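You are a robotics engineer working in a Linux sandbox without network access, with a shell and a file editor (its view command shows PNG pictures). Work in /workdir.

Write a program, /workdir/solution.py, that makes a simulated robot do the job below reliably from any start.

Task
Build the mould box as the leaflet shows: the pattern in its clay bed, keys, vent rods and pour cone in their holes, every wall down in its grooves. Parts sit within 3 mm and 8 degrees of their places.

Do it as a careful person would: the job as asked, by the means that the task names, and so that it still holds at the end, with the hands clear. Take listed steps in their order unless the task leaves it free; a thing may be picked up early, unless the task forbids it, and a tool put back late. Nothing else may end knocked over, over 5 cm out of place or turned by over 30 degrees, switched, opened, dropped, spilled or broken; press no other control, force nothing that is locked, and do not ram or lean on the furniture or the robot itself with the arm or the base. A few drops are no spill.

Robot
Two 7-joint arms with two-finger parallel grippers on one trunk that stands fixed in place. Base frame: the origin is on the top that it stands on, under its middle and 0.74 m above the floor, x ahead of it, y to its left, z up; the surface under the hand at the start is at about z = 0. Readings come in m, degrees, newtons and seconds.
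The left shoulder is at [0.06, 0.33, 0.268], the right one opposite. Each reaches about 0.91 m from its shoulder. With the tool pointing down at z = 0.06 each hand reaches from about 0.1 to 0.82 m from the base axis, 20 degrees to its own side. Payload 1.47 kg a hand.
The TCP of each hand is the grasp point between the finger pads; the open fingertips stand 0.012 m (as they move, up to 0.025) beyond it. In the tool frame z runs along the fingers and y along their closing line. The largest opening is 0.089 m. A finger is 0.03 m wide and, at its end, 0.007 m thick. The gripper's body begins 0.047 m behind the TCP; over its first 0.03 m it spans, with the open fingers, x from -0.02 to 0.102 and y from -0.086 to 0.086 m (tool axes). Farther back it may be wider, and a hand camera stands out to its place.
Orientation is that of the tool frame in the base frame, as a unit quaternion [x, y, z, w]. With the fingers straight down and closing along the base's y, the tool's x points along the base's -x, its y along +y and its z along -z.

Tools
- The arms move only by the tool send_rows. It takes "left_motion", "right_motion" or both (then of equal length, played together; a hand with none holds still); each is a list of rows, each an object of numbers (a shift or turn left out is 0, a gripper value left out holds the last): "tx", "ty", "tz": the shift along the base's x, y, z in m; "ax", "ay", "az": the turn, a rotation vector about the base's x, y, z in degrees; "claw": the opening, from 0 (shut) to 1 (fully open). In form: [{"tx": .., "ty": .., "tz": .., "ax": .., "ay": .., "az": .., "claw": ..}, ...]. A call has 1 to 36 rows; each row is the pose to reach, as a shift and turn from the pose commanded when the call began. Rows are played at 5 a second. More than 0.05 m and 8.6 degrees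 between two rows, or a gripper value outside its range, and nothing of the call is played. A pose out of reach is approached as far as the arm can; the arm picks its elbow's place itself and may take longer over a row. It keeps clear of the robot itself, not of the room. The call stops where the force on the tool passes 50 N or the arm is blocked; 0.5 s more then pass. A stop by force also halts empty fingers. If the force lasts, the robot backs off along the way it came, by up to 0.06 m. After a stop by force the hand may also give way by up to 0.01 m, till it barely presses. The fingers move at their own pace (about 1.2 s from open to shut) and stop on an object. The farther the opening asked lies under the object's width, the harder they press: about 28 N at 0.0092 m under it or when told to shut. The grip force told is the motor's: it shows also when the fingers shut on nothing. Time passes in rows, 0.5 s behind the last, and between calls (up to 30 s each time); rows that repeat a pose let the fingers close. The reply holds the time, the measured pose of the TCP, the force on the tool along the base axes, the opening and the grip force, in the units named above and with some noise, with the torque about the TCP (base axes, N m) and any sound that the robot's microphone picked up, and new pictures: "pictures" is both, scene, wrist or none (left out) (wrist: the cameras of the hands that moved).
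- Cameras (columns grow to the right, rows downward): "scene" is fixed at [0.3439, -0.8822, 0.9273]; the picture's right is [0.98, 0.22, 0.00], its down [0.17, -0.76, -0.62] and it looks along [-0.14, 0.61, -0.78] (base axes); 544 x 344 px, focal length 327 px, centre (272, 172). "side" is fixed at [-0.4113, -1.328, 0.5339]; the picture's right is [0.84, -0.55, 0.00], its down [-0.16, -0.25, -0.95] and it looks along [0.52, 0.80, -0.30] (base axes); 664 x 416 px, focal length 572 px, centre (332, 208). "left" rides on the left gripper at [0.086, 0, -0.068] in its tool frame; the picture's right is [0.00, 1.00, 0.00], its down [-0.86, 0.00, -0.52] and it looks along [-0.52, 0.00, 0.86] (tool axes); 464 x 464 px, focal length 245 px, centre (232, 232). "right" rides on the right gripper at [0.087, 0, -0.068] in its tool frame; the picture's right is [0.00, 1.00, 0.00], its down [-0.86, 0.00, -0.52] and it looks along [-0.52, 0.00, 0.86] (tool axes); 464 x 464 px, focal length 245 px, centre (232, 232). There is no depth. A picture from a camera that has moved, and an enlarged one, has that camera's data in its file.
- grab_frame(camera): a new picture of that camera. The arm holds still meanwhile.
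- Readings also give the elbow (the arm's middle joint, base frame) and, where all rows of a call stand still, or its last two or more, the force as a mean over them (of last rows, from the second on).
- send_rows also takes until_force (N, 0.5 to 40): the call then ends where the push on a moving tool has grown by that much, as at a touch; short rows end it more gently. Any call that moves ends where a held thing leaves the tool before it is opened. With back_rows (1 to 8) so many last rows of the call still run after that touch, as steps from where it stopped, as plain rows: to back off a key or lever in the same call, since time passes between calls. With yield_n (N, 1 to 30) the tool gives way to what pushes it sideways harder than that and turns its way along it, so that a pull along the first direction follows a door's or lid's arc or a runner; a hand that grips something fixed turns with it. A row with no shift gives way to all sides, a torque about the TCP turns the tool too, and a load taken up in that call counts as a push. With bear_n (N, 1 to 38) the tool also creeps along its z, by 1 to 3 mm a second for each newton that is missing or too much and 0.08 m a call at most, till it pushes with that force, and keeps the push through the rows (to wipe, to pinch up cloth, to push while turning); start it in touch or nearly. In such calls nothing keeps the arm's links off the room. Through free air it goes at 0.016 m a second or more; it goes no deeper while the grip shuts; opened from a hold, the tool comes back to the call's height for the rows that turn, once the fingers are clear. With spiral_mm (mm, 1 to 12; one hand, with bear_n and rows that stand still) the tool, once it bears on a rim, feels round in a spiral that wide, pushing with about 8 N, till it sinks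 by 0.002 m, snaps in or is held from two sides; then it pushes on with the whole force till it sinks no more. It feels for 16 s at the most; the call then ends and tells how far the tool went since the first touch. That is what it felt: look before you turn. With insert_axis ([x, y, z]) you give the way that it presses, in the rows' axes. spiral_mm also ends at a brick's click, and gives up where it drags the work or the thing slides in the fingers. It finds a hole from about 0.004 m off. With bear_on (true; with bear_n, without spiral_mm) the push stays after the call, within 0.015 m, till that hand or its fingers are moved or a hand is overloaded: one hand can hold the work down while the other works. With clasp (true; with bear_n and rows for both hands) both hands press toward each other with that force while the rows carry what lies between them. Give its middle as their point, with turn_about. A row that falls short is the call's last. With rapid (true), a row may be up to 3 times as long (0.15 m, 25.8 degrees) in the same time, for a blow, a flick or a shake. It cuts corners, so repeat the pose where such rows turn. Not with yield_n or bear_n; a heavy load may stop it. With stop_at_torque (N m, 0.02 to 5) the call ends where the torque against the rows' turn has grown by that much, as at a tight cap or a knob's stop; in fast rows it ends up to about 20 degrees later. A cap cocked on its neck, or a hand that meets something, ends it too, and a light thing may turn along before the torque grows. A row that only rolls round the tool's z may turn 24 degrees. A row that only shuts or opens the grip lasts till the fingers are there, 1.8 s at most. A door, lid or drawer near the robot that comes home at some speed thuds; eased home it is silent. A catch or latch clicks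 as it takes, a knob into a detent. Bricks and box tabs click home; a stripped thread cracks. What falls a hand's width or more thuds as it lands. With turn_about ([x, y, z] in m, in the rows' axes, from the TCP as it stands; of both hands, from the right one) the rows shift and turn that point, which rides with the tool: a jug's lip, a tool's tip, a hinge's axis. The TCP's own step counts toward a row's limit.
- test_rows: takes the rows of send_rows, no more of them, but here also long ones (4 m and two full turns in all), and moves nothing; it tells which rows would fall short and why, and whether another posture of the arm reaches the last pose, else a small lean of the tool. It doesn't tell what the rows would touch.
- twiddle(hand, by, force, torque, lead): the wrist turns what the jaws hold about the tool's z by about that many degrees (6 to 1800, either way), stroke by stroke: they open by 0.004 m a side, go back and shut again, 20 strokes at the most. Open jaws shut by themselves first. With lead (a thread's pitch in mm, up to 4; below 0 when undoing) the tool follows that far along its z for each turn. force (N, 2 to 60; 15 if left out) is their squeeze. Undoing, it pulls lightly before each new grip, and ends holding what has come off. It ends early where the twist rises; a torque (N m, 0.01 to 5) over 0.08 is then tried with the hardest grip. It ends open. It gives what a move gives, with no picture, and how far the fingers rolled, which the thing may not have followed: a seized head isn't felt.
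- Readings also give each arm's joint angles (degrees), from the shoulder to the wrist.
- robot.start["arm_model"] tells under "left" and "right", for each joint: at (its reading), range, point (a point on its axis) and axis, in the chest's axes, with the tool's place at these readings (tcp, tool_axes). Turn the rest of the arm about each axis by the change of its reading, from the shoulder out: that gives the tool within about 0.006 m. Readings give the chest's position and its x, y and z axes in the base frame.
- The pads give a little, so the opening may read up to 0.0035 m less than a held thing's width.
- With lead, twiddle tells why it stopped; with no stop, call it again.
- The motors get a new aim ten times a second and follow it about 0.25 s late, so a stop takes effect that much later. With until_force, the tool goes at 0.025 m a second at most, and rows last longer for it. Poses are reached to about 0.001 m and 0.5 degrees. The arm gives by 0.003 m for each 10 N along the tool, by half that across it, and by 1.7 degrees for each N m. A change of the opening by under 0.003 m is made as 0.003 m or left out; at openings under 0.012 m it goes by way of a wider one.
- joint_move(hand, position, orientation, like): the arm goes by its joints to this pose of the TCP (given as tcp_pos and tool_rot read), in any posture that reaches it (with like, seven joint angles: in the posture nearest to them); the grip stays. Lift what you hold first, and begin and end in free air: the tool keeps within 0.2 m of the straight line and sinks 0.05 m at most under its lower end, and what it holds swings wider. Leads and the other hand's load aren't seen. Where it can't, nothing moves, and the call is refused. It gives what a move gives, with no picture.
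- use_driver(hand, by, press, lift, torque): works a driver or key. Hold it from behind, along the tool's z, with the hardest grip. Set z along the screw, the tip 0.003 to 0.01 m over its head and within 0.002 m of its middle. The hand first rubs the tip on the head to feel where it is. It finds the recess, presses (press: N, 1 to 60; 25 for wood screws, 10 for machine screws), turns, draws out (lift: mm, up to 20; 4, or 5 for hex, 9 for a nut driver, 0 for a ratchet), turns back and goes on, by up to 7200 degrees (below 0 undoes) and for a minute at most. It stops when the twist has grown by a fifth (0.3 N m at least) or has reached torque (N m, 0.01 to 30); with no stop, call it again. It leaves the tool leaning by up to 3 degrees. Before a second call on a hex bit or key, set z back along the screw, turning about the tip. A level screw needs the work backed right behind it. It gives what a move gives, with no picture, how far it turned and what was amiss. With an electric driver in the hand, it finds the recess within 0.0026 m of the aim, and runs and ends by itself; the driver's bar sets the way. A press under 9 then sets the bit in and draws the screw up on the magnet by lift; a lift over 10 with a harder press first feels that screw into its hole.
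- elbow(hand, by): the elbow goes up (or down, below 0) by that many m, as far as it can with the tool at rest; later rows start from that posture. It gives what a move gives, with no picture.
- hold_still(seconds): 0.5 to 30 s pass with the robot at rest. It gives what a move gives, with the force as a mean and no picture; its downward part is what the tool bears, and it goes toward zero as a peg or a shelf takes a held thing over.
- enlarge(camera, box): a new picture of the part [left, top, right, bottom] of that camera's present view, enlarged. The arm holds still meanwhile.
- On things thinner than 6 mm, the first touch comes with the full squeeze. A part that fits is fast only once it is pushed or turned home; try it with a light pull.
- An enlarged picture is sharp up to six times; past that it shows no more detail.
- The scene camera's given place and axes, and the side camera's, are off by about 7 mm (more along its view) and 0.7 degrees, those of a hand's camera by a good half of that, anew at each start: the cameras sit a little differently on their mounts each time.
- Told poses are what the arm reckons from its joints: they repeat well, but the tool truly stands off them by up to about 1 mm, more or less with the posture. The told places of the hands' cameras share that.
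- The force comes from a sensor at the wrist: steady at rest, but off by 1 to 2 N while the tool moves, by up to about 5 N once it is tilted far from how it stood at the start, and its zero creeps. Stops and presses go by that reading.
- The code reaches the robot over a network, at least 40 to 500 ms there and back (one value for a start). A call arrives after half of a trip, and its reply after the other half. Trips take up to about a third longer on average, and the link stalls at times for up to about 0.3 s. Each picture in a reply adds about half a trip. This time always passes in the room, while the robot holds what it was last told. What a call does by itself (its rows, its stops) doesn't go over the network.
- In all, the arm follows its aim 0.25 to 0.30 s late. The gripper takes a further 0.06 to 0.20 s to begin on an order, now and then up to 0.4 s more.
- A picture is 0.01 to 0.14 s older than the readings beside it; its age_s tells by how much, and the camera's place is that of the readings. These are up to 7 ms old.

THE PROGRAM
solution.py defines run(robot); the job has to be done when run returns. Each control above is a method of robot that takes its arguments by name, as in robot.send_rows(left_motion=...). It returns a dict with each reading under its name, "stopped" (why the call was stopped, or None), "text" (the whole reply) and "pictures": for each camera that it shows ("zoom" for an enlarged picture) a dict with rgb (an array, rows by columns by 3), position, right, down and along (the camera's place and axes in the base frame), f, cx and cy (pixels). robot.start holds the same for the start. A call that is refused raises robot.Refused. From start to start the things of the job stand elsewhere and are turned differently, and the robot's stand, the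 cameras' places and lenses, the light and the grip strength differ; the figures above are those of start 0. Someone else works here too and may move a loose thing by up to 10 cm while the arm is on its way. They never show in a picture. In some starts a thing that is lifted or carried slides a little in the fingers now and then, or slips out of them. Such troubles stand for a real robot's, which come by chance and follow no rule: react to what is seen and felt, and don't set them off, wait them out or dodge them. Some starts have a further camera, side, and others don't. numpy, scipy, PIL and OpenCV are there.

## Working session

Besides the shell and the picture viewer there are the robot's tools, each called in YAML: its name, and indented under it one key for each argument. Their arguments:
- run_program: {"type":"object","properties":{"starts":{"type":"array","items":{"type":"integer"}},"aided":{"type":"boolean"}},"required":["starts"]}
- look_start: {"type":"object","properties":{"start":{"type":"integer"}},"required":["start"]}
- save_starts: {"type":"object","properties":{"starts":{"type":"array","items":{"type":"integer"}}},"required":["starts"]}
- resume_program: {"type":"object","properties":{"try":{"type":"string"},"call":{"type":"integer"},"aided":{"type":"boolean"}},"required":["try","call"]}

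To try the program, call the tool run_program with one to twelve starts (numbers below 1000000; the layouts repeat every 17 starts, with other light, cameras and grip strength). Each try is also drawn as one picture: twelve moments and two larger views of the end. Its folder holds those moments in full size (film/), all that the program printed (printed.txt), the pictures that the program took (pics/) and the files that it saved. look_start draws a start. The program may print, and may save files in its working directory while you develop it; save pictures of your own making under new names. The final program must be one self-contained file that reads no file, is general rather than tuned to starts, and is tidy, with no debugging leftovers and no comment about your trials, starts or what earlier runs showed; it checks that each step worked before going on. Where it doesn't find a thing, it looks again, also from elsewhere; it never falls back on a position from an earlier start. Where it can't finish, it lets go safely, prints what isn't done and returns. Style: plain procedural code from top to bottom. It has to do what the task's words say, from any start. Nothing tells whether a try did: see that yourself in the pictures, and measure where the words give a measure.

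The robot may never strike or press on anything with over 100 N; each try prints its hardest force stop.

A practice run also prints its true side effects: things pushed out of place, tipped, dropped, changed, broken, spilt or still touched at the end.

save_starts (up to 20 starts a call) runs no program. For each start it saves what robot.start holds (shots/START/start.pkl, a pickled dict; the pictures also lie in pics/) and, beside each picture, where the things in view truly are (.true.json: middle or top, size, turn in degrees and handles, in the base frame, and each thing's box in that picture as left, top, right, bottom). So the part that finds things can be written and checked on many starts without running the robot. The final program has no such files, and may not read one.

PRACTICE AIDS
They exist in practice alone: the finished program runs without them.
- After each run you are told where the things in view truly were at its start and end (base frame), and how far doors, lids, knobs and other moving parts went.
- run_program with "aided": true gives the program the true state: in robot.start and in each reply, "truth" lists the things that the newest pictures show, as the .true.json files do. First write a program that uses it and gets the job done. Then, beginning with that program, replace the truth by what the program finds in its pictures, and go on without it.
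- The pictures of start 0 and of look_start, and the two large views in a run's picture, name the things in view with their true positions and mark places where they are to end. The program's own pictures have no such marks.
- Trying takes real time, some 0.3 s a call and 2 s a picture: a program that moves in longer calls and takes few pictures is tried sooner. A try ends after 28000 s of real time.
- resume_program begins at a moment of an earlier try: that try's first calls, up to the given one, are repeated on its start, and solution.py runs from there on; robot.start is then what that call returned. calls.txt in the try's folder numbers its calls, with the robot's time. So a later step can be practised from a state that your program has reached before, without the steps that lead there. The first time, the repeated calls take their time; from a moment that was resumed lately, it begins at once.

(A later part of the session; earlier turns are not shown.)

View /workdir/view/s.png

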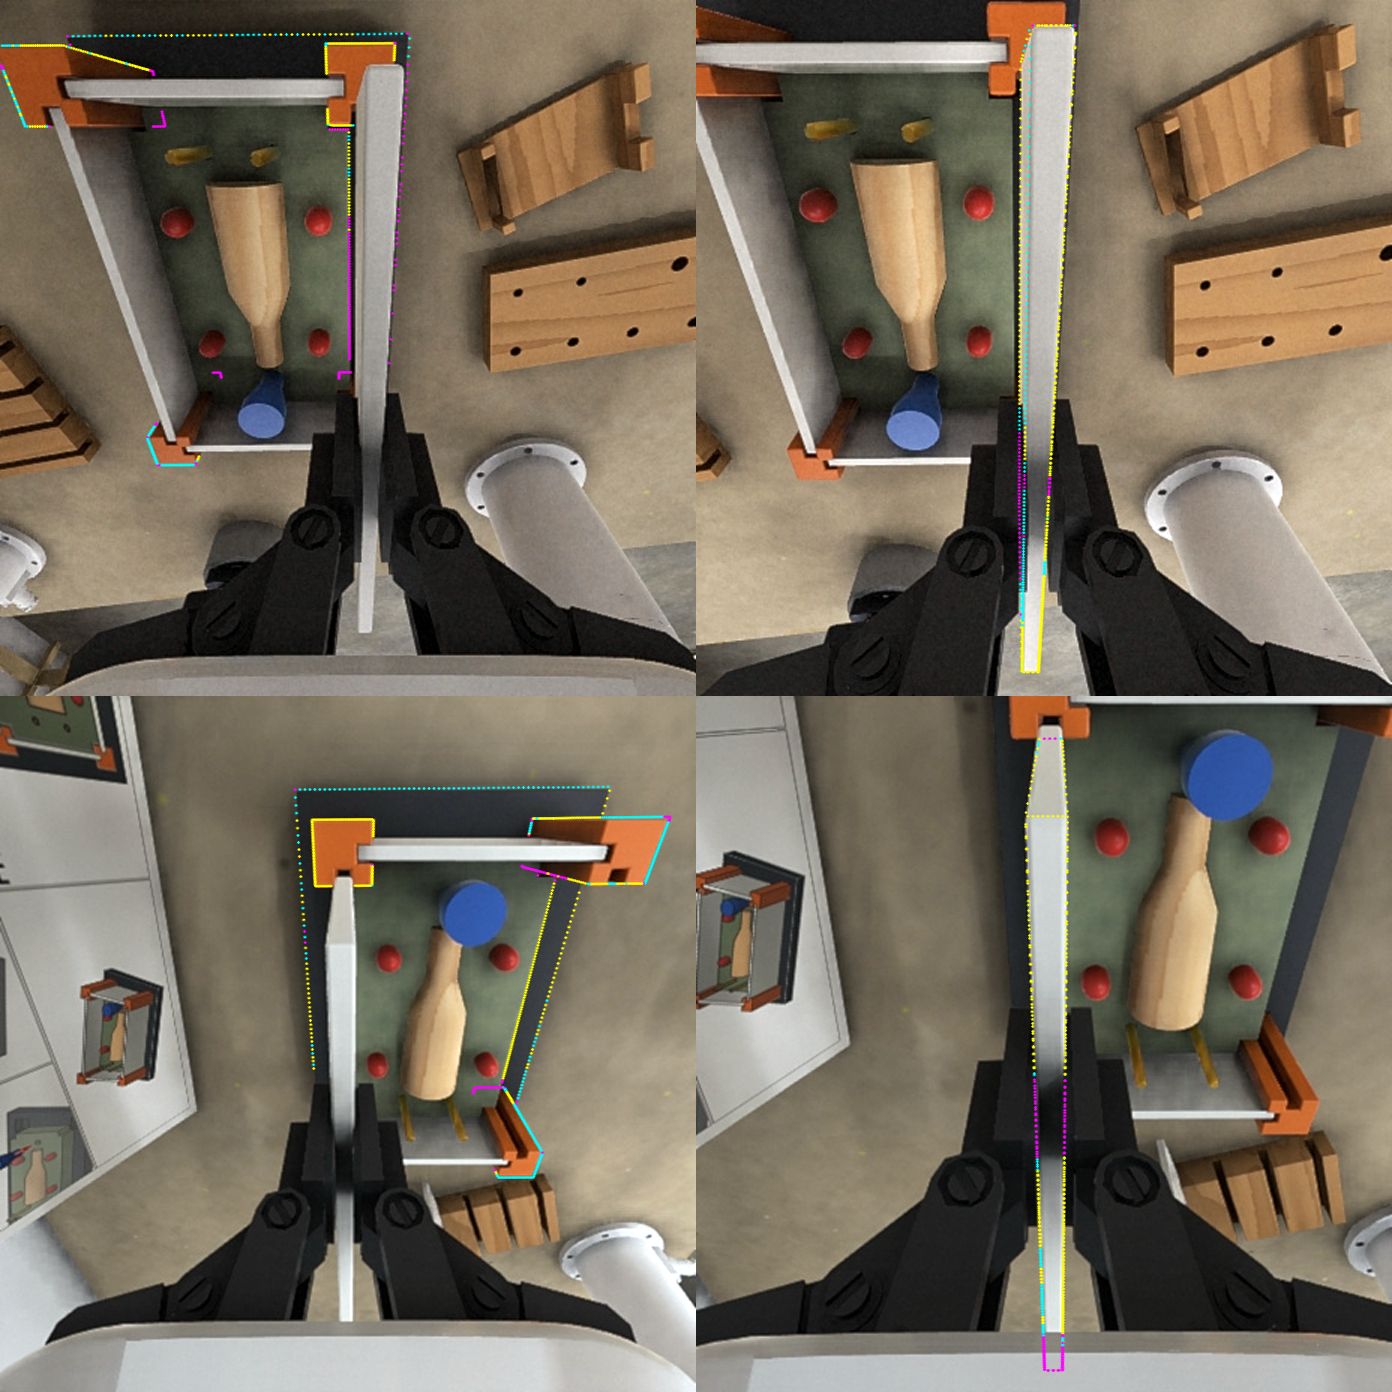

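```bash
cd /workdir && ls && wc -l src/*.py && cat src/a_head.py src/b_model.py src/c_motion.py
```

```text
ba0.py
build.py
cal9.pkl
cals.pkl
colstat.py
dev.py
e1.py
ed.py
exp_survey.py
exp_track.py
explib.py
meas1.py
meas2.py
meas3.py
mont.py
mosaic.py
mounts011.pkl
p1.py
p2.py
p3.py
p4.py
p5.py
pics
runs
sheet.py
shots
solution.py
src
src_v1
src_v2
start0
summ.py
t1.py
t10.py
t11.py
t12.py
t13.py
t14.py
t2.py
t3.py
t4.py
t5.py
t6.py
t7.py
t8.py
t9.py
v1.py
view
   81 src/a_head.py
   86 src/b_model.py
  169 src/c_motion.py
   96 src/d_vision.py
  236 src/e_fit.py
  239 src/f_find.py
  346 src/g_plan.py
  564 src/h_job.py
   78 src/x_dev.py
 1895 total
"""Builds the mould box: pattern, keys, vent rods, pour cone, corner posts, short walls, long walls."""
import collections
import contextlib
import functools
import itertools

import cv2
import numpy as np
from scipy import ndimage
from scipy.spatial import ConvexHull, KDTree
from scipy.spatial.transform import Rotation

MM = 0.001
HANDS = ("left", "right")
SIDE = {"left": 1, "right": -1}
SHOULDER = {"left": np.array([0.06, 0.33, 0.268]), "right": np.array([0.06, -0.33, 0.268])}
FULL_OPENING = 0.0888
UP = np.array([0.0, 0.0, 1.0])


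# ---------------------------------------------------------------- poses (4 x 4 matrices, degrees)

def unit(v):
    return v / np.linalg.norm(v, axis=-1, keepdims=True)


def wrap(angle):
    return (angle + 180.0) % 360.0 - 180.0


def heading(v):
    return np.degrees(np.arctan2(v[1], v[0]))


def pose_of(position=(0, 0, 0), turn=(0, 0, 0)):
    pose = np.eye(4)
    pose[:3, :3] = Rotation.from_rotvec(turn, degrees=True).as_matrix()
    pose[:3, 3] = position
    return pose


def turn_of(matrix):
    return Rotation.from_matrix(matrix[:3, :3]).as_rotvec(degrees=True)


def inverse(pose):
    back = np.eye(4)
    back[:3, :3] = pose[:3, :3].T
    back[:3, 3] = -pose[:3, 3] @ pose[:3, :3]
    return back


def apply(pose, points):
    return np.asarray(points) @ pose[:3, :3].T + pose[:3, 3]


def shifted(pose, by):
    moved = pose.copy()
    moved[:3, 3] += by
    return moved


def gap_between(first, second):
    """How far two poses lie apart, and by how many degrees they are turned."""
    cosine = (np.trace(first[:3, :3].T @ second[:3, :3]) - 1) / 2
    return np.linalg.norm(second[:3, 3] - first[:3, 3]), np.degrees(np.arccos(np.clip(cosine, -1, 1)))


def is_near(first, second, shift, turn):
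    return all(np.less_equal(gap_between(first, second), (shift, turn)))


def blend(first, second, part):
    pose = pose_of(turn=turn_of(second @ inverse(first)) * part) @ first
    pose[:3, 3] = first[:3, 3] + (second[:3, 3] - first[:3, 3]) * part
    return pose


def tool_pose(position, yaw, tilt=0.0):
    """Fingers down with the camera's side toward yaw; a tilt above 0 lifts the camera's side."""
    return pose_of(position, (0, 0, yaw)) @ pose_of(turn=(0, -tilt, 0)) @ pose_of(turn=(180, 0, 0))


# ---------------------------------------------------------------- shapes (lists of convex pieces, given in mm)

def box(x, y, z):
    return np.array(list(itertools.product(x, y, z))) * MM


def lathe(*profile):
    angles = np.radians(np.arange(0, 360, 15))
    return np.array([(r * np.cos(a), r * np.sin(a), z) for r, z in profile for a in angles]) * MM


# A part's frame has its origin in the middle of its foot and z along its height; bulk is how high up its colour
# is thickest. rests are the heights of that point (mm) and the slopes of z from the vertical in which it stays put.
# A post has its grooves on its +x and +y faces.
PARTS = {
    "pattern": dict(colour="pale", length=0.118, bulk=0.045, width=0.040, rests=[(28, 90), (19.9, 91.4), (45, 0)],
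                    shape=[lathe((21, 0), (19.5, 63), (10, 85)), lathe((10, 85), (9.7, 118))]),
    "key": dict(colour="red", length=0.029, bulk=0.018, width=0.0148, rests=[(18, 0), (7.4, 90), (11, 180)],
                shape=[lathe((2.8, 0), (4, 2), (4, 12)),
                       lathe((7.4, 12), (7.4, 21), (6.9, 24), (5.3, 26.8), (2.9, 28.5), (0.1, 29))]),
    "rod": dict(colour="brass", length=0.060, bulk=0.030, width=0.006, rests=[(36, 0), (3, 90)],
                shape=[lathe((2, 0), (3, 1.5), (3, 58.5), (2, 60))]),
    "cone": dict(colour="blue", length=0.058, bulk=0.040, width=0.0285, rests=[(40, 0), (12.7, 80.2), (18, 180)],
                 shape=[lathe((3.6, 0), (5, 2), (5, 12)), lathe((8, 12), (8, 24)),
                        lathe((8, 24), (14.25, 48), (14.25, 58))]),
    "post": dict(colour="orange", length=0.088, bulk=0.044, width=0.0258, rests=[(44, 0), (12.9, 90)],
                 shape=[box((-12.9, 12.9), (-12.9, 12.9), (0, 88))]),
    "short wall": dict(colour="white", length=0.072, bulk=0.036, width=0.006, rests=[(42, 0)],
                       shape=[box((-55.5, 55.5), (-3, 3), (0, 72))]),
    "long wall": dict(colour="white", length=0.072, bulk=0.036, width=0.006, rests=[(42, 0)],
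                      shape=[box((-93.5, 93.5), (-3, 3), (0, 72))]),
}
ROUND = ("pattern", "key", "rod", "cone")
WALLS = ("short wall", "long wall")
HEADED = ("pattern", "key", "cone")

# The board's frame lies on the table under its middle, with x toward the pour cone's hole.
CLAY_TOP = 0.052
BOARD_SHAPE = [box((-128, 128), (-90, 90), (0, 24)), box((-95.6, 95.6), (-47.3, 47.3), (24, 52)),
               box((-85.2, 85.2), (-57.7, 57.7), (24, 52))]
CLAY_OUTLINE = [(95.6, 47.3), (85.2, 47.3), (85.2, 57.7), (-85.2, 57.7), (-85.2, 47.3), (-95.6, 47.3)]
BED_OUTLINE = [(-60.35, 21.35), (2.8, 19.9), (24.8, 10.55), (58.35, 9.85)]
HOLE_RADIUS = {"key": 4.2, "rod": 3.2, "cone": 5.2}

# The places of the parts in the leaflet's order: kind, foot (mm), turn (degrees), depth it goes in (mm).
PLACES = [
    ("pattern", (-60, 0, 51.6), (0, 90, 0), 21.4),
    ("key", (40, 36, 40), (0, 0, 0), 12), ("key", (40, -36, 40), (0, 0, 0), 12),
    ("key", (-40, 40, 40), (0, 0, 0), 12), ("key", (-40, -40, 40), (0, 0, 0), 12),
    ("rod", (-75, 18, 38), (0, 0, 0), 14), ("rod", (-75, -18, 38), (0, 0, 0), 14),
    ("cone", (74, 0, 40), (0, 0, 0), 12),
    ("post", (100, 62, 10.4), (0, 0, 180), 13.6), ("post", (-100, 62, 10.4), (0, 0, -90), 13.6),
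    ("post", (-100, -62, 10.4), (0, 0, 0), 13.6), ("post", (100, -62, 10.4), (0, 0, 90), 13.6),
    ("short wall", (100, 0, 24), (0, 0, 90), 74.4), ("short wall", (-100, 0, 24), (0, 0, 90), 74.4),
    ("long wall", (0, 62, 24), (0, 0, 0), 74.4), ("long wall", (0, -62, 24), (0, 0, 0), 74.4),
]


# Edges of an open finger as its hand's camera sees them, in the tool's frame (mm).
FINGERTIP_EDGES = [((15, 51.8, 3.5), (15, 51.8, 9.5)), ((15, 51.1, 10.5), (15, 47.8, 10.5)),
                   ((13, 44.6, 11), (-13, 44.6, 11)), ((-15, 44.6, 9), (-15, 44.6, -14))]
# The room that a held part may take, in the tool's frame.
LOAD_BOX = box((-95, 95), (-22, 22), (0, 100))


def fingertip(opening):
    """How far the fingertips stand beyond the TCP."""
    return np.sqrt(0.055 ** 2 - (opening / 2 - 0.009) ** 2) - 0.030


def finger_boxes(opening):
    gap, tip = opening / 2 / MM, fingertip(opening) / MM
    boxes = [box((-16, 16), (-gap - 42, gap + 42), (-80, tip - 48))]
    for side in (1, -1):
        boxes.append(box((-16, 16), (side * gap, side * (gap + 7)), (tip - 48, tip)))
        boxes.append(box((-9, 9), (side * gap, side * (gap + 13.5)), (tip - 48, tip - 8)))
    return boxes


def hand_boxes(opening):
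    return finger_boxes(opening) + [
        box((-24, 24), (-62, 62), (-100, -47)), box((-64, 44), (-62, 62), (-160, -90)),
        box((66, 104), (-18, 18), (-90, -47)), box((0, 104), (-14, 14), (-145, -85)),
        box((-55, 55), (-55, 55), (-300, -160))]


# ---------------------------------------------------------------- moving the arms

class Trouble(Exception):
    """A step did not work."""


def note(job, reply):
    job["now"].update({name: value for name, value in reply.items() if name.startswith(HANDS)})
    return reply


def measured(job, hand):
    pose = pose_of(job["now"][hand + "_tcp_pos"])
    pose[:3, :3] = Rotation.from_quat(job["now"][hand + "_tool_rot"]).as_matrix()
    return pose


def opening_of(job, hand):
    return job["now"][hand + "_gripper_width"]


def rows_for(start, poses, opening=None):
    claw = {} if opening is None else {"claw": float(np.clip(opening / FULL_OPENING, 0, 1))}
    steps = [np.r_[pose[:3, 3] - start[:3, 3], turn_of(pose @ inverse(start))].tolist() for pose in poses]
    return [dict(zip(("tx", "ty", "tz", "ax", "ay", "az"), step), **claw) for step in steps]


def straight(start, goal, step=0.04):
    shift, turn = gap_between(start, goal)
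    count = int(max(shift / step, turn / 7.5)) + 1
    return [blend(start, goal, part) for part in np.arange(1, count + 1) / count]


def send(job, hand, poses, opening=None, **options):
    """Moves the tool through these poses in one call; returns why it stopped, or None.

    Rows count from the pose last commanded. That is kept as the hand's aim, and held close to the readings.
    """
    rows = rows_for(job["aim"][hand], poses, opening)
    stopped = note(job, job["robot"].send_rows(**{hand + "_motion": rows}, **options))["stopped"]
    arrived = not stopped and "bear_n" not in options and is_near(measured(job, hand), poses[-1], 0.002, 1.5)
    job["aim"][hand] = blend(poses[-1], measured(job, hand), 0.2 if arrived else 1.0)
    return stopped


def follow(job, hand, poses, opening=None):
    """Moves the tool through these poses in free air and checks that it got there."""
    for part in np.array_split(np.arange(len(poses)), len(poses) // 30 + 1):
        stopped = send(job, hand, straight(job["aim"][hand], poses[part[0]]) + [poses[i] for i in part[1:]], opening)
        if stopped:
            raise Trouble(f"the {hand} arm was {stopped}")
        if not is_near(measured(job, hand), poses[part[-1]], 0.006, 3):
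            job["failed"].append((hand, poses[-1]))
            raise Trouble(f"the {hand} arm fell short")


def move(job, hand, goal, opening=None, step=0.04):
    follow(job, hand, straight(job["aim"][hand], goal, step), opening)


def rise(job, hand, by, step=0.04):
    move(job, hand, shifted(job["aim"][hand], UP * by), step=step)


def feel(job, hand, goal, force, step=0.003):
    """Moves slowly toward goal till the tool meets that force; returns whether it did."""
    start = job["aim"][hand]
    stopped = send(job, hand, straight(start, goal, max(step, gap_between(start, goal)[0] / 34)), until_force=force)
    if not stopped and not is_near(measured(job, hand), goal, 0.004, 3):
        job["failed"].append((hand, goal))
        raise Trouble(f"the {hand} arm fell short")
    return bool(stopped)


def height_over(job, hand, pose):
    return measured(job, hand)[2, 3] - pose[2, 3]


def set_opening(job, hand, opening):
    send(job, hand, [job["aim"][hand]] * 3, opening)


def around_base(hand, pose):
    """A pose as seen from the arm's base: radius, bearing, height, the hand's turn from the bearing, its tilt."""
    offset = pose[:3, 3] - SHOULDER[hand]
    yaw = heading(pose[:3, 1]) + 90.0
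    lean = pose[0, 2] * np.cos(np.radians(yaw)) + pose[1, 2] * np.sin(np.radians(yaw))
    return np.array([np.hypot(*offset[:2]), heading(offset), pose[2, 3], wrap(yaw - heading(offset)),
                     np.degrees(np.arctan2(lean, -pose[2, 2]))])


def from_base(hand, radius, bearing, height, turn, tilt):
    position = apply(pose_of((*SHOULDER[hand][:2], height), (0, 0, bearing)), [radius, 0, 0])
    return tool_pose(position, bearing + turn, tilt)


def sweep(hand, first, last):
    """Poses from one place round the arm's base to another; the wrist never winds past its seam."""
    change = last - first
    length = np.linalg.norm([change[0], change[2], np.radians(change[1]) * max(first[0], last[0])])
    count = int(max(length / 0.045, np.hypot(change[1] + change[3], change[4]) / 8)) + 1
    return [from_base(hand, *(first + change * part)) for part in np.arange(1, count + 1) / count]


def clearance(points, pose, boxes, enough=0.012):
    """The distance from the boxes of a hand in this pose to the nearest point, up to enough."""
    local = apply(inverse(pose), points)
    corners = np.vstack(boxes)
    local = local[((local > corners.min(0) - enough) & (local < corners.max(0) + enough)).all(1)]
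    gaps = [np.maximum(np.maximum(piece.min(0) - local, local - piece.max(0)), 0) for piece in boxes]
    return min(np.sqrt((gap ** 2).sum(1).min(initial=enough ** 2)) for gap in gaps)


def route(job, hand, start, goal, wrist=None):
    """Poses up from start, across over everything and down to goal. wrist is the last joint's angle at start."""
    ends = [around_base(hand, start), around_base(hand, goal)]
    if wrist is not None:
        ends[0][3] = SIDE[hand] * wrist + wrap(ends[0][3] - SIDE[hand] * wrist)
    if is_near(shifted(start, UP * (goal - start)[2, 3]), goal, 0.02, 15) and abs(ends[1][3] - ends[0][3]) < 90:
        return straight(start, goal)
    tall, boxes = job["fixtures"][job["fixtures"][:, 2] > 0.1], hand_boxes(0.05) + [LOAD_BOX]
    for height in (0.22, 0.26, 0.30, 0.34, 0.38):
        tops = [np.r_[max(end[0], 0.2), end[1], max(end[2], height), end[3:]] for end in ends]
        if all(clearance(tall, pose, boxes) > 0.004 for pose in sweep(hand, *tops)[:-1]):
            break
    stops = [ends[0], tops[0], tops[1], ends[1]]
    poses = [pose for first, last in zip(stops, stops[1:]) if np.abs(last - first).max() > 0.002
             for pose in sweep(hand, first, last)]
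    return poses[:-1] + [goal]


def route_from_here(job, hand, goal):
    return route(job, hand, job["aim"][hand], goal, job["now"][hand + "_joint angles"][6])


def in_reach(job, hand, poses, opening=None):
    """Asks the robot whether the arm can follow these poses from where it is."""
    chosen = [poses[i] for i in np.unique(np.linspace(0, len(poses) - 1, 36).round().astype(int))]
    try:
        reply = job["robot"].test_rows(**{hand + "_motion": rows_for(job["aim"][hand], chosen, opening)})
    except job["robot"].Refused:
        DEV('test refused', n=len(poses))  #dev
        return False
    if "fall short" in reply["text"]: DEV('test', hand=hand, end=around_base(hand, poses[-1]), rows=len(chosen), why=reply["text"][reply["text"].find('('):][:70].replace('\n', ' '))  #dev
    return "fall short" not in reply["text"]


def station(hand, bearing, radius=0.37, height=0.38, turn=-90, tilt=15):
    """A high pose from which a hand looks at the table; bearing and turn count toward the arm's own side."""
    return from_base(hand, radius, bearing * SIDE[hand], height, turn * SIDE[hand], tilt)


def park(job, hand):
    rest = station(hand, 70, 0.33, 0.36, tilt=0)
    if not is_near(measured(job, hand), rest, 0.02, 180):
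        follow(job, hand, route_from_here(job, hand, rest))


def other(hand):
    return HANDS[1 - HANDS.index(hand)]


def travel(job, hand, goal, opening=None):
    """Takes the hand to goal over the top of everything, with the other arm out of the way."""
    park(job, other(hand))
    follow(job, hand, route_from_here(job, hand, goal), opening)
    job["working"] = hand
```

```bash
cd /workdir && cat src/d_vision.py src/e_fit.py
```

```text
# ---------------------------------------------------------------- pictures

def told_pose(picture):
    pose = pose_of(picture["position"])
    pose[:3, :3] = Rotation.from_matrix(np.c_[picture["right"], picture["down"], picture["along"]]).as_matrix()
    return pose


def make_shot(job, hand, picture):
    """A hand camera's picture with its pose and a mask of what the fingers leave free."""
    told = told_pose(picture)
    shot = dict(hand=hand, told=told, pose=told @ job["mount"][hand], tool=told @ job["bracket"][hand],
                rgb=picture["rgb"].astype(np.float32), f=picture["f"],
                centre=np.array([picture["cx"], picture["cy"]]) - 0.5, cast=job["cast"][hand], maps={}, counts=True)
    fingers = [apply(shot["tool"], piece) for piece in finger_boxes(opening_of(job, hand))]
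    shot["free"] = ~covered(shot, fingers, 0.012 * shot["f"])
    return shot


def look(job, hand):
    return make_shot(job, hand, job["robot"].grab_frame(camera=hand)["pictures"][hand])


def look_closer(job, shot, points):
    """An enlarged picture of the part of a shot in which these points lie; the hand has not moved since."""
    pixels, full = project(shot, points), len(shot["rgb"])
    size = int(np.clip(np.ptp(pixels, axis=0).max() + 30, full / 4, full))
    left, top = np.clip((pixels.min(0) + pixels.max(0) - size) / 2, 0, full - size).astype(int).tolist()
    reply = job["robot"].enlarge(camera=shot["hand"], box=[left, top, left + size, top + size])
    return make_shot(job, shot["hand"], reply["pictures"]["zoom"])


def project(shot, points):
    local = apply(inverse(shot["pose"]), points)
    return local[..., :2] / np.maximum(local[..., 2:], 0.005) * shot["f"] + shot["centre"]


def pixel_size(shot, point):
    return apply(inverse(shot["pose"]), point)[2] / shot["f"]


def sample(image, pixels):
    """The image's values at these pixels; 0 outside of it."""
    grid = np.asarray(pixels, np.float32).reshape(len(pixels), -1, 2)
    values = cv2.remap(image.astype(np.float32, copy=False), grid, None, cv2.INTER_LINEAR)
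    return values.reshape(np.shape(pixels)[:-1] + image.shape[2:])


def covered(shot, pieces, margin=0.0):
    """The pixels that these convex pieces cover, and a margin of so many pixels around them."""
    mask = np.zeros(shot["rgb"].shape[:2], np.uint8)
    for piece in pieces:
        pixels = np.clip(project(shot, piece), -3000, 3000)
        cv2.fillConvexPoly(mask, cv2.convexHull(np.int32(np.round(pixels * 8))), 1, shift=3)
    if margin > 0:
        return cv2.distanceTransform(1 - mask, cv2.DIST_L2, 3) <= margin
    return mask > 0


def placed_shape(kind, pose):
    return [apply(pose, piece) for piece in PARTS[kind]["shape"]]


def log_colour(shot):
    """ln(red / green), ln(green / blue) and ln(green) of each pixel."""
    logs = np.log(cv2.GaussianBlur(shot["rgb"], (0, 0), 0.7) + 4)
    return logs[..., 0] - logs[..., 1], logs[..., 1] - logs[..., 2], logs[..., 1]


def ramp(values, low, high):
    return np.clip((values - low) / (high - low), 0, 1)


def likeness(shot, colour):
    """How much each pixel looks like this material (0 to 1), with the table's colour as the neutral one."""
    if not shot["maps"]:
        a, b, light = log_colour(shot)
        a, b = a - shot["cast"][0], b - shot["cast"][1]
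        light = light - np.percentile(light[shot["free"]], 60) if shot["free"].any() else light
        lit = ramp(light, -2.2, -1.7)
        green = ramp(b / 2 - a, 0.07, 0.14) * ramp(np.abs(b), 0.25, 0.15)
        maps = dict(
            red=ramp(a - b, 0.25, 0.7),
            orange=ramp(a - 0.2 * b, 0.22, 0.4) * ramp(b - 0.3 * a, 0.0, 0.2) * lit,
            brass=ramp(b - 1.8 * a, -0.12, 0.04) * ramp(b - a, 0.1, 0.26) * ramp(b, 0.25, 0.45) * lit,
            blue=ramp(-b, 0.35, 0.55) * lit,
            green=green * lit,
            white=ramp(-a - b, 0.04, 0.14) * ramp(b, -0.45, -0.35) * ramp(light, -0.7, -0.3) * (1 - green),
            wood=ramp(a + b, 0.18, 0.33) * ramp(a, 0.45, 0.35) * lit,
            pale=ramp(a + b, 0.06, 0.14) * ramp(a + b, 0.45, 0.36) * ramp(light, -1.0, -0.1),
            dark=ramp(-a - b, 0.1, 0.2) * ramp(light, 0.0, -0.4),
            light=light, any=np.ones_like(light))
        shot["maps"] = {name: np.float16(values) for name, values in maps.items()}
    return np.float32(shot["maps"][colour]) * shot["counts"]


# ---------------------------------------------------------------- fitting outlines to pictures

def along_loop(points, lengths, spacing):
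    """Evenly spaced points on a closed loop with edges of these lengths, and the edge that each lies on."""
    ends = np.cumsum(lengths)
    places = np.arange(spacing / 2, ends[-1], spacing)
    edge = np.searchsorted(ends, places)
    rest = ((ends[edge] - places) / lengths[edge])[:, None]
    return points[edge] * rest + np.roll(points, -1, 0)[edge] * (1 - rest), edge


def loop_outline(shot, pose, loop, spacing):
    """Points of a loop that runs clockwise in the picture, and their outward normals there."""
    pixels = project(shot, apply(pose, loop))
    steps = np.roll(pixels, -1, 0) - pixels
    points, edge = along_loop(loop, np.linalg.norm(steps, axis=1) + 1e-9, spacing)
    return points, unit(np.c_[steps[edge, 1], -steps[edge, 0]])


def silhouette(shot, pose, shape):
    """Points on a shape's outline as the camera sees it (in the shape's frame), and their normals."""
    hulls = [cv2.convexHull(np.float32(project(shot, apply(pose, piece))), returnPoints=False).ravel()
             for piece in shape]
    corners = [np.float32(project(shot, apply(pose, piece[hull]))) for piece, hull in zip(shape, hulls)]
    spacing = max(1.0, sum(cv2.arcLength(corner, True) for corner in corners) / 240)
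    found = []
    for piece, hull, own in zip(shape, hulls, corners):
        points, normals = loop_outline(shot, pose, piece[hull], spacing)
        outside = project(shot, apply(pose, points)) + 1.5 * normals
        keep = [all(other is own or cv2.pointPolygonTest(other, tuple(pixel), False) < 0 for other in corners)
                for pixel in outside.tolist()]
        found.append(np.c_[points, normals][keep])
    found = np.vstack(found)
    return found[:, :3], found[:, 3:]


def clay_edges(shot, pose):
    """Points on the edges of the clay's top (in the board's frame), and their normals away from the clay."""
    loops = [np.array(CLAY_OUTLINE[::-1] + [(x, -y) for x, y in CLAY_OUTLINE]),
             np.array(BED_OUTLINE[::-1] + [(x, -y) for x, y in BED_OUTLINE])]
    angles = np.radians(np.arange(0, 360, 15))
    for kind, foot, _, _ in PLACES:
        if kind in HOLE_RADIUS:
            loops.append(np.c_[np.cos(angles), np.sin(angles)] * HOLE_RADIUS[kind] + foot[:2])
    spacing = max(1.0, 0.002 / pixel_size(shot, pose[:3, 3]))
    found = [loop_outline(shot, pose, np.c_[loop * MM, np.full(len(loop), CLAY_TOP)], spacing) for loop in loops]
    return np.vstack([points for points, _ in found]), np.vstack([normals for _, normals in found])


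def trace(shot, pixels, normals, reach, colour, usable):
    """Looks along each normal for the edge of that material: offsets in pixels, and how clear each edge is."""
    step = max(0.5, reach / 24)
    rim = int(np.ceil(max(2.0, 0.004 * shot["f"]) / step))
    count = int(np.ceil(reach / step)) + rim
    offsets = np.arange(-count, count + 1) * step
    lines = pixels[:, None] + normals[:, None] * offsets[:, None]
    profile = sample(shot["rgb"], lines)
    slope = ndimage.gaussian_filter1d(profile, max(0.7, 0.002 * shot["f"]) / step, axis=1, order=1)
    like = sample(likeness(shot, colour), lines)
    inner, outer = np.roll(like, rim, 1), np.roll(like, -rim, 1)
    if colour in ("green", "white", "any"):
        strength = np.maximum(-slope.sum(2), 0)
        gate = inner * ramp(1 - np.roll(profile, -rim, 1).sum(2) / (np.roll(profile, rim, 1).sum(2) + 1), 0.02, 0.15)
    else:
        strength = np.linalg.norm(slope, axis=2)
        gate = np.maximum(inner - outer, 0)
    clear = sample(usable, lines) > 0.99
    gate = gate * np.roll(clear, rim, 1) * np.roll(clear, -rim, 1)
    peak = (strength >= np.roll(strength, 1, 1)) & (strength > np.roll(strength, -1, 1))
    score = (np.sqrt(strength) * gate * peak * np.exp(-(offsets / reach) ** 2))[:, rim:-rim]
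    best, rows = score.argmax(1) + rim, np.arange(len(pixels))
    before, top, after = (strength[rows, best + shift] for shift in (-1, 0, 1))
    fraction = np.clip(0.5 * (before - after) / np.minimum(before - 2 * top + after, -1e-6), -0.5, 0.5)
    return offsets[best] + fraction * step, gate[rows, best] * (score.max(1) > 0)


def match_edges(shot, pose, outline, colour, reach, usable):
    """The picture's edges near an outline, as lines that the outline's points should lie on."""
    points, normals = outline
    if len(points) < 8:
        return None
    pixels = project(shot, apply(pose, points))
    inside = sample(usable, pixels) > 0.99
    if inside.sum() < 8:
        return None
    points, normals, pixels = points[inside], normals[inside], pixels[inside]
    size = pixel_size(shot, apply(pose, points).mean(0))
    offsets, weights = trace(shot, pixels, normals, max(reach / size, 2.0), colour, usable)
    return dict(shot=shot, points=points, normals=normals, weights=weights, size=size, seen=inside.mean(),
                levels=(pixels * normals).sum(1) + offsets, noise=max(0.25 * MM, 0.5 * size))


def misfit(match, pose, camera=None):
    shot = match["shot"] if camera is None else dict(match["shot"], pose=camera)
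    pixels = project(shot, apply(pose, match["points"]))
    return ((pixels * match["normals"]).sum(1) - match["levels"]) * match["size"]


def solve(matches, errors, spread, start, reach):
    """Robust least squares. The unknowns are expected at 0, give or take spread; a spread of 0 fixes one."""
    spread = np.asarray(spread, float)
    free = np.flatnonzero(spread)
    noise = np.concatenate([np.full(len(match["points"]), match["noise"]) for match in matches])
    trust = np.concatenate([match["weights"] * min(1.0, 30 / len(match["points"])) for match in matches])
    x = np.array(start, float)
    for _ in range(4):
        error = errors(x) / noise
        slopes = np.column_stack([(errors(x + 0.01 * spread * (np.arange(len(x)) == i)) / noise - error) / 0.01
                                  for i in free])
        weight = trust / (1 + (error * noise / np.maximum(noise, reach / 3)) ** 2) ** 2
        normal = slopes.T @ (slopes * weight[:, None]) + np.eye(len(free))
        x[free] -= np.linalg.solve(normal, slopes.T @ (error * weight) + x[free] / spread[free]) * spread[free]
    return x


def agreement(matches, pose):
    """The share of the outlines that lies on clear edges."""
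    hits = [np.minimum(2 * match["weights"], 1) * (np.abs(misfit(match, pose)) < 3 * match["noise"]) for match in matches]
    return float(np.average([hit.mean() for hit in hits], weights=[match["seen"] for match in matches]))


def fit_pose(features, pose, pivot, spread, reach):
    """Shifts and turns pose, in the axes of pivot, till the outlines that go with it lie on the pictures' edges.

    A feature is a shot, the mask of its usable pixels, a function that gives an outline, and a material.
    Returns the pose and how well it agrees (0 to 1).
    """
    def moved(x):
        return pivot @ pose_of(x[:3], x[3:]) @ inverse(pivot) @ pose

    x = np.zeros(6)
    for near in (reach, reach, max(reach / 2, 1.5 * MM), max(reach / 4, 1.5 * MM), 1.0 * MM, 1.0 * MM):
        matches = [match_edges(shot, moved(x), outline(shot, moved(x)), colour, near, usable)
                   for shot, usable, outline, colour in features]
        matches = [match for match in matches if match]
        if not matches:
            return pose, 0.0
        x = solve(matches, lambda x: np.concatenate([misfit(match, moved(x)) for match in matches]), spread, x, near)
    return pose_of(moved(x)[:3, 3], turn_of(moved(x))), agreement(matches, moved(x))


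def fit_height(features, pose, pivot, lifts, swings=(0,), margin=0.05):
    """Like fit_pose, for a part that may stand higher or lower, or have swung about the pivot's y.

    Each lift and swing is first tried on the edges that it shifts. It has to beat the pose as given by the margin.
    """
    def telling(outline):
        def edges(shot, pose):
            points, normals = outline(shot, pose)
            upward = project(shot, apply(pose, points) + MM * UP) - project(shot, apply(pose, points))
            shift = np.abs((normals * upward).sum(1))
            keep = (shift > 0.6 * np.linalg.norm(upward, axis=1)) & (shift * pixel_size(shot, pose[:3, 3]) > 0.25 * MM)
            return points[keep], normals[keep]

        return edges

    def worth(fit):
        shift, turn = gap_between(pivot, fit[0] @ inverse(pose) @ pivot)
        return fit[1] - margin * (shift > 0.003 or turn > 1.5) - 2 * shift - turn / 300

    if len(swings) > 1:
        trial, spread = features, [0.0007, 0.0003, 0.002, 0.2, 1.5, 0.2]
    else:
        trial, spread = [(*feature[:2], telling(feature[2]), feature[3]) for feature in features], [0.0005, 0, 0.002, 0, 0, 0]
    best = max((fit_pose(trial, shifted(pivot @ pose_of(turn=(0, swing, 0)) @ inverse(pivot) @ pose, UP * lift), pivot,
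                         spread, 0.003) for lift, swing in itertools.product(lifts, swings)), key=worth)[0]
    if gap_between(best, pose)[1] < 1.5:
        best = shifted(pose, UP * (best @ inverse(pose) @ pivot - pivot)[2, 3])
    return fit_pose(features, best, pivot, [0.0005, 0.0003, 0.001, 0.2, 0.4, 0.2], 0.002)


def higher_than(height, outline):
    """The part of an outline that lies above that height."""
    def upper(shot, pose):
        points, normals = outline(shot, pose)
        keep = apply(pose, points)[:, 2] > height
        return points[keep], normals[keep]

    return upper


def outline_of(shape):
    return lambda shot, pose: silhouette(shot, pose, shape)


def level_spread(shift, turn):
    return [shift, shift, 0, 0, 0, turn]


def fingertip_edges(shot):
    """Points on the outline of the open fingertips (in the tool's frame), and their normals into the fingers."""
    points, normals = [], []
    for side, ends in itertools.product((1, -1), FINGERTIP_EDGES):
        points.append(np.linspace(*ends, 8) * (1, side, 1) * MM)
        across, down = np.diff(project(shot, apply(shot["tool"], points[-1][[0, -1]])), axis=0)[0]
        normals.append(np.tile(side * unit(np.array([down, -across])), (8, 1)))
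    return np.vstack(points), np.vstack(normals)


def calibrate(job, hand, shots, close):
    """Finds how the camera truly sits on the hand, and with it where the board is; returns how well that fits.

    All shots show the open fingers. The close ones show the board, each with the wrist turned differently.
    """
    def unpack(x):
        board = job["board"] @ pose_of((x[0], x[1], 0), (0, 0, x[2]))
        return [shifted(board, sway) for sway in x[9:].reshape(-1, 3)], pose_of(x[3:6], x[6:9])

    def errors(x):
        boards, mount = unpack(x)
        return np.concatenate([misfit(match, pose, match["shot"]["told"] @ mount)
                               for match, pose in zip(matches, boards + [shot["tool"] for shot in shots]) if match])

    spread = [0.01, 0.01, 3, 0.004, 0.004, 0.005, 0.5, 0.5, 0.5] + [0.0004] * 3 * len(close)
    x = np.zeros(len(spread))
    for reach in np.array([7, 6, 4, 3, 2, 1.5, 1, 1]) * MM:
        boards, mount = unpack(x)
        matches = []
        for shot in shots + close:
            shot["pose"] = shot["told"] @ mount
        for shot, board in zip(close, boards):
            if reach > 5 * MM:
                features = [(shot, shot["free"], clay_edges, "green")]
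                board, _ = fit_pose(features, board, board, [0.01, 0.01, 0.01, 1, 1, 3], 0.012)
            matches.append(match_edges(shot, board, clay_edges(shot, board), "green", min(reach, 4 * MM), shot["free"]))
        for shot in shots if reach < 5 * MM else []:
            matches.append(match_edges(shot, shot["tool"], fingertip_edges(shot), "any", reach, shot["free"] | True))
        if not all(matches[:len(close)]):
            return 0.0
        x = solve([match for match in matches if match], errors, spread, x, 3 * reach)
    job["board"], job["mount"][hand] = job["board"] @ pose_of((x[0], x[1], 0), (0, 0, x[2])), unpack(x)[1]
    for shot in shots + close:
        shot["pose"] = shot["told"] @ job["mount"][hand]
    return agreement(matches[:len(close)], job["board"])
```

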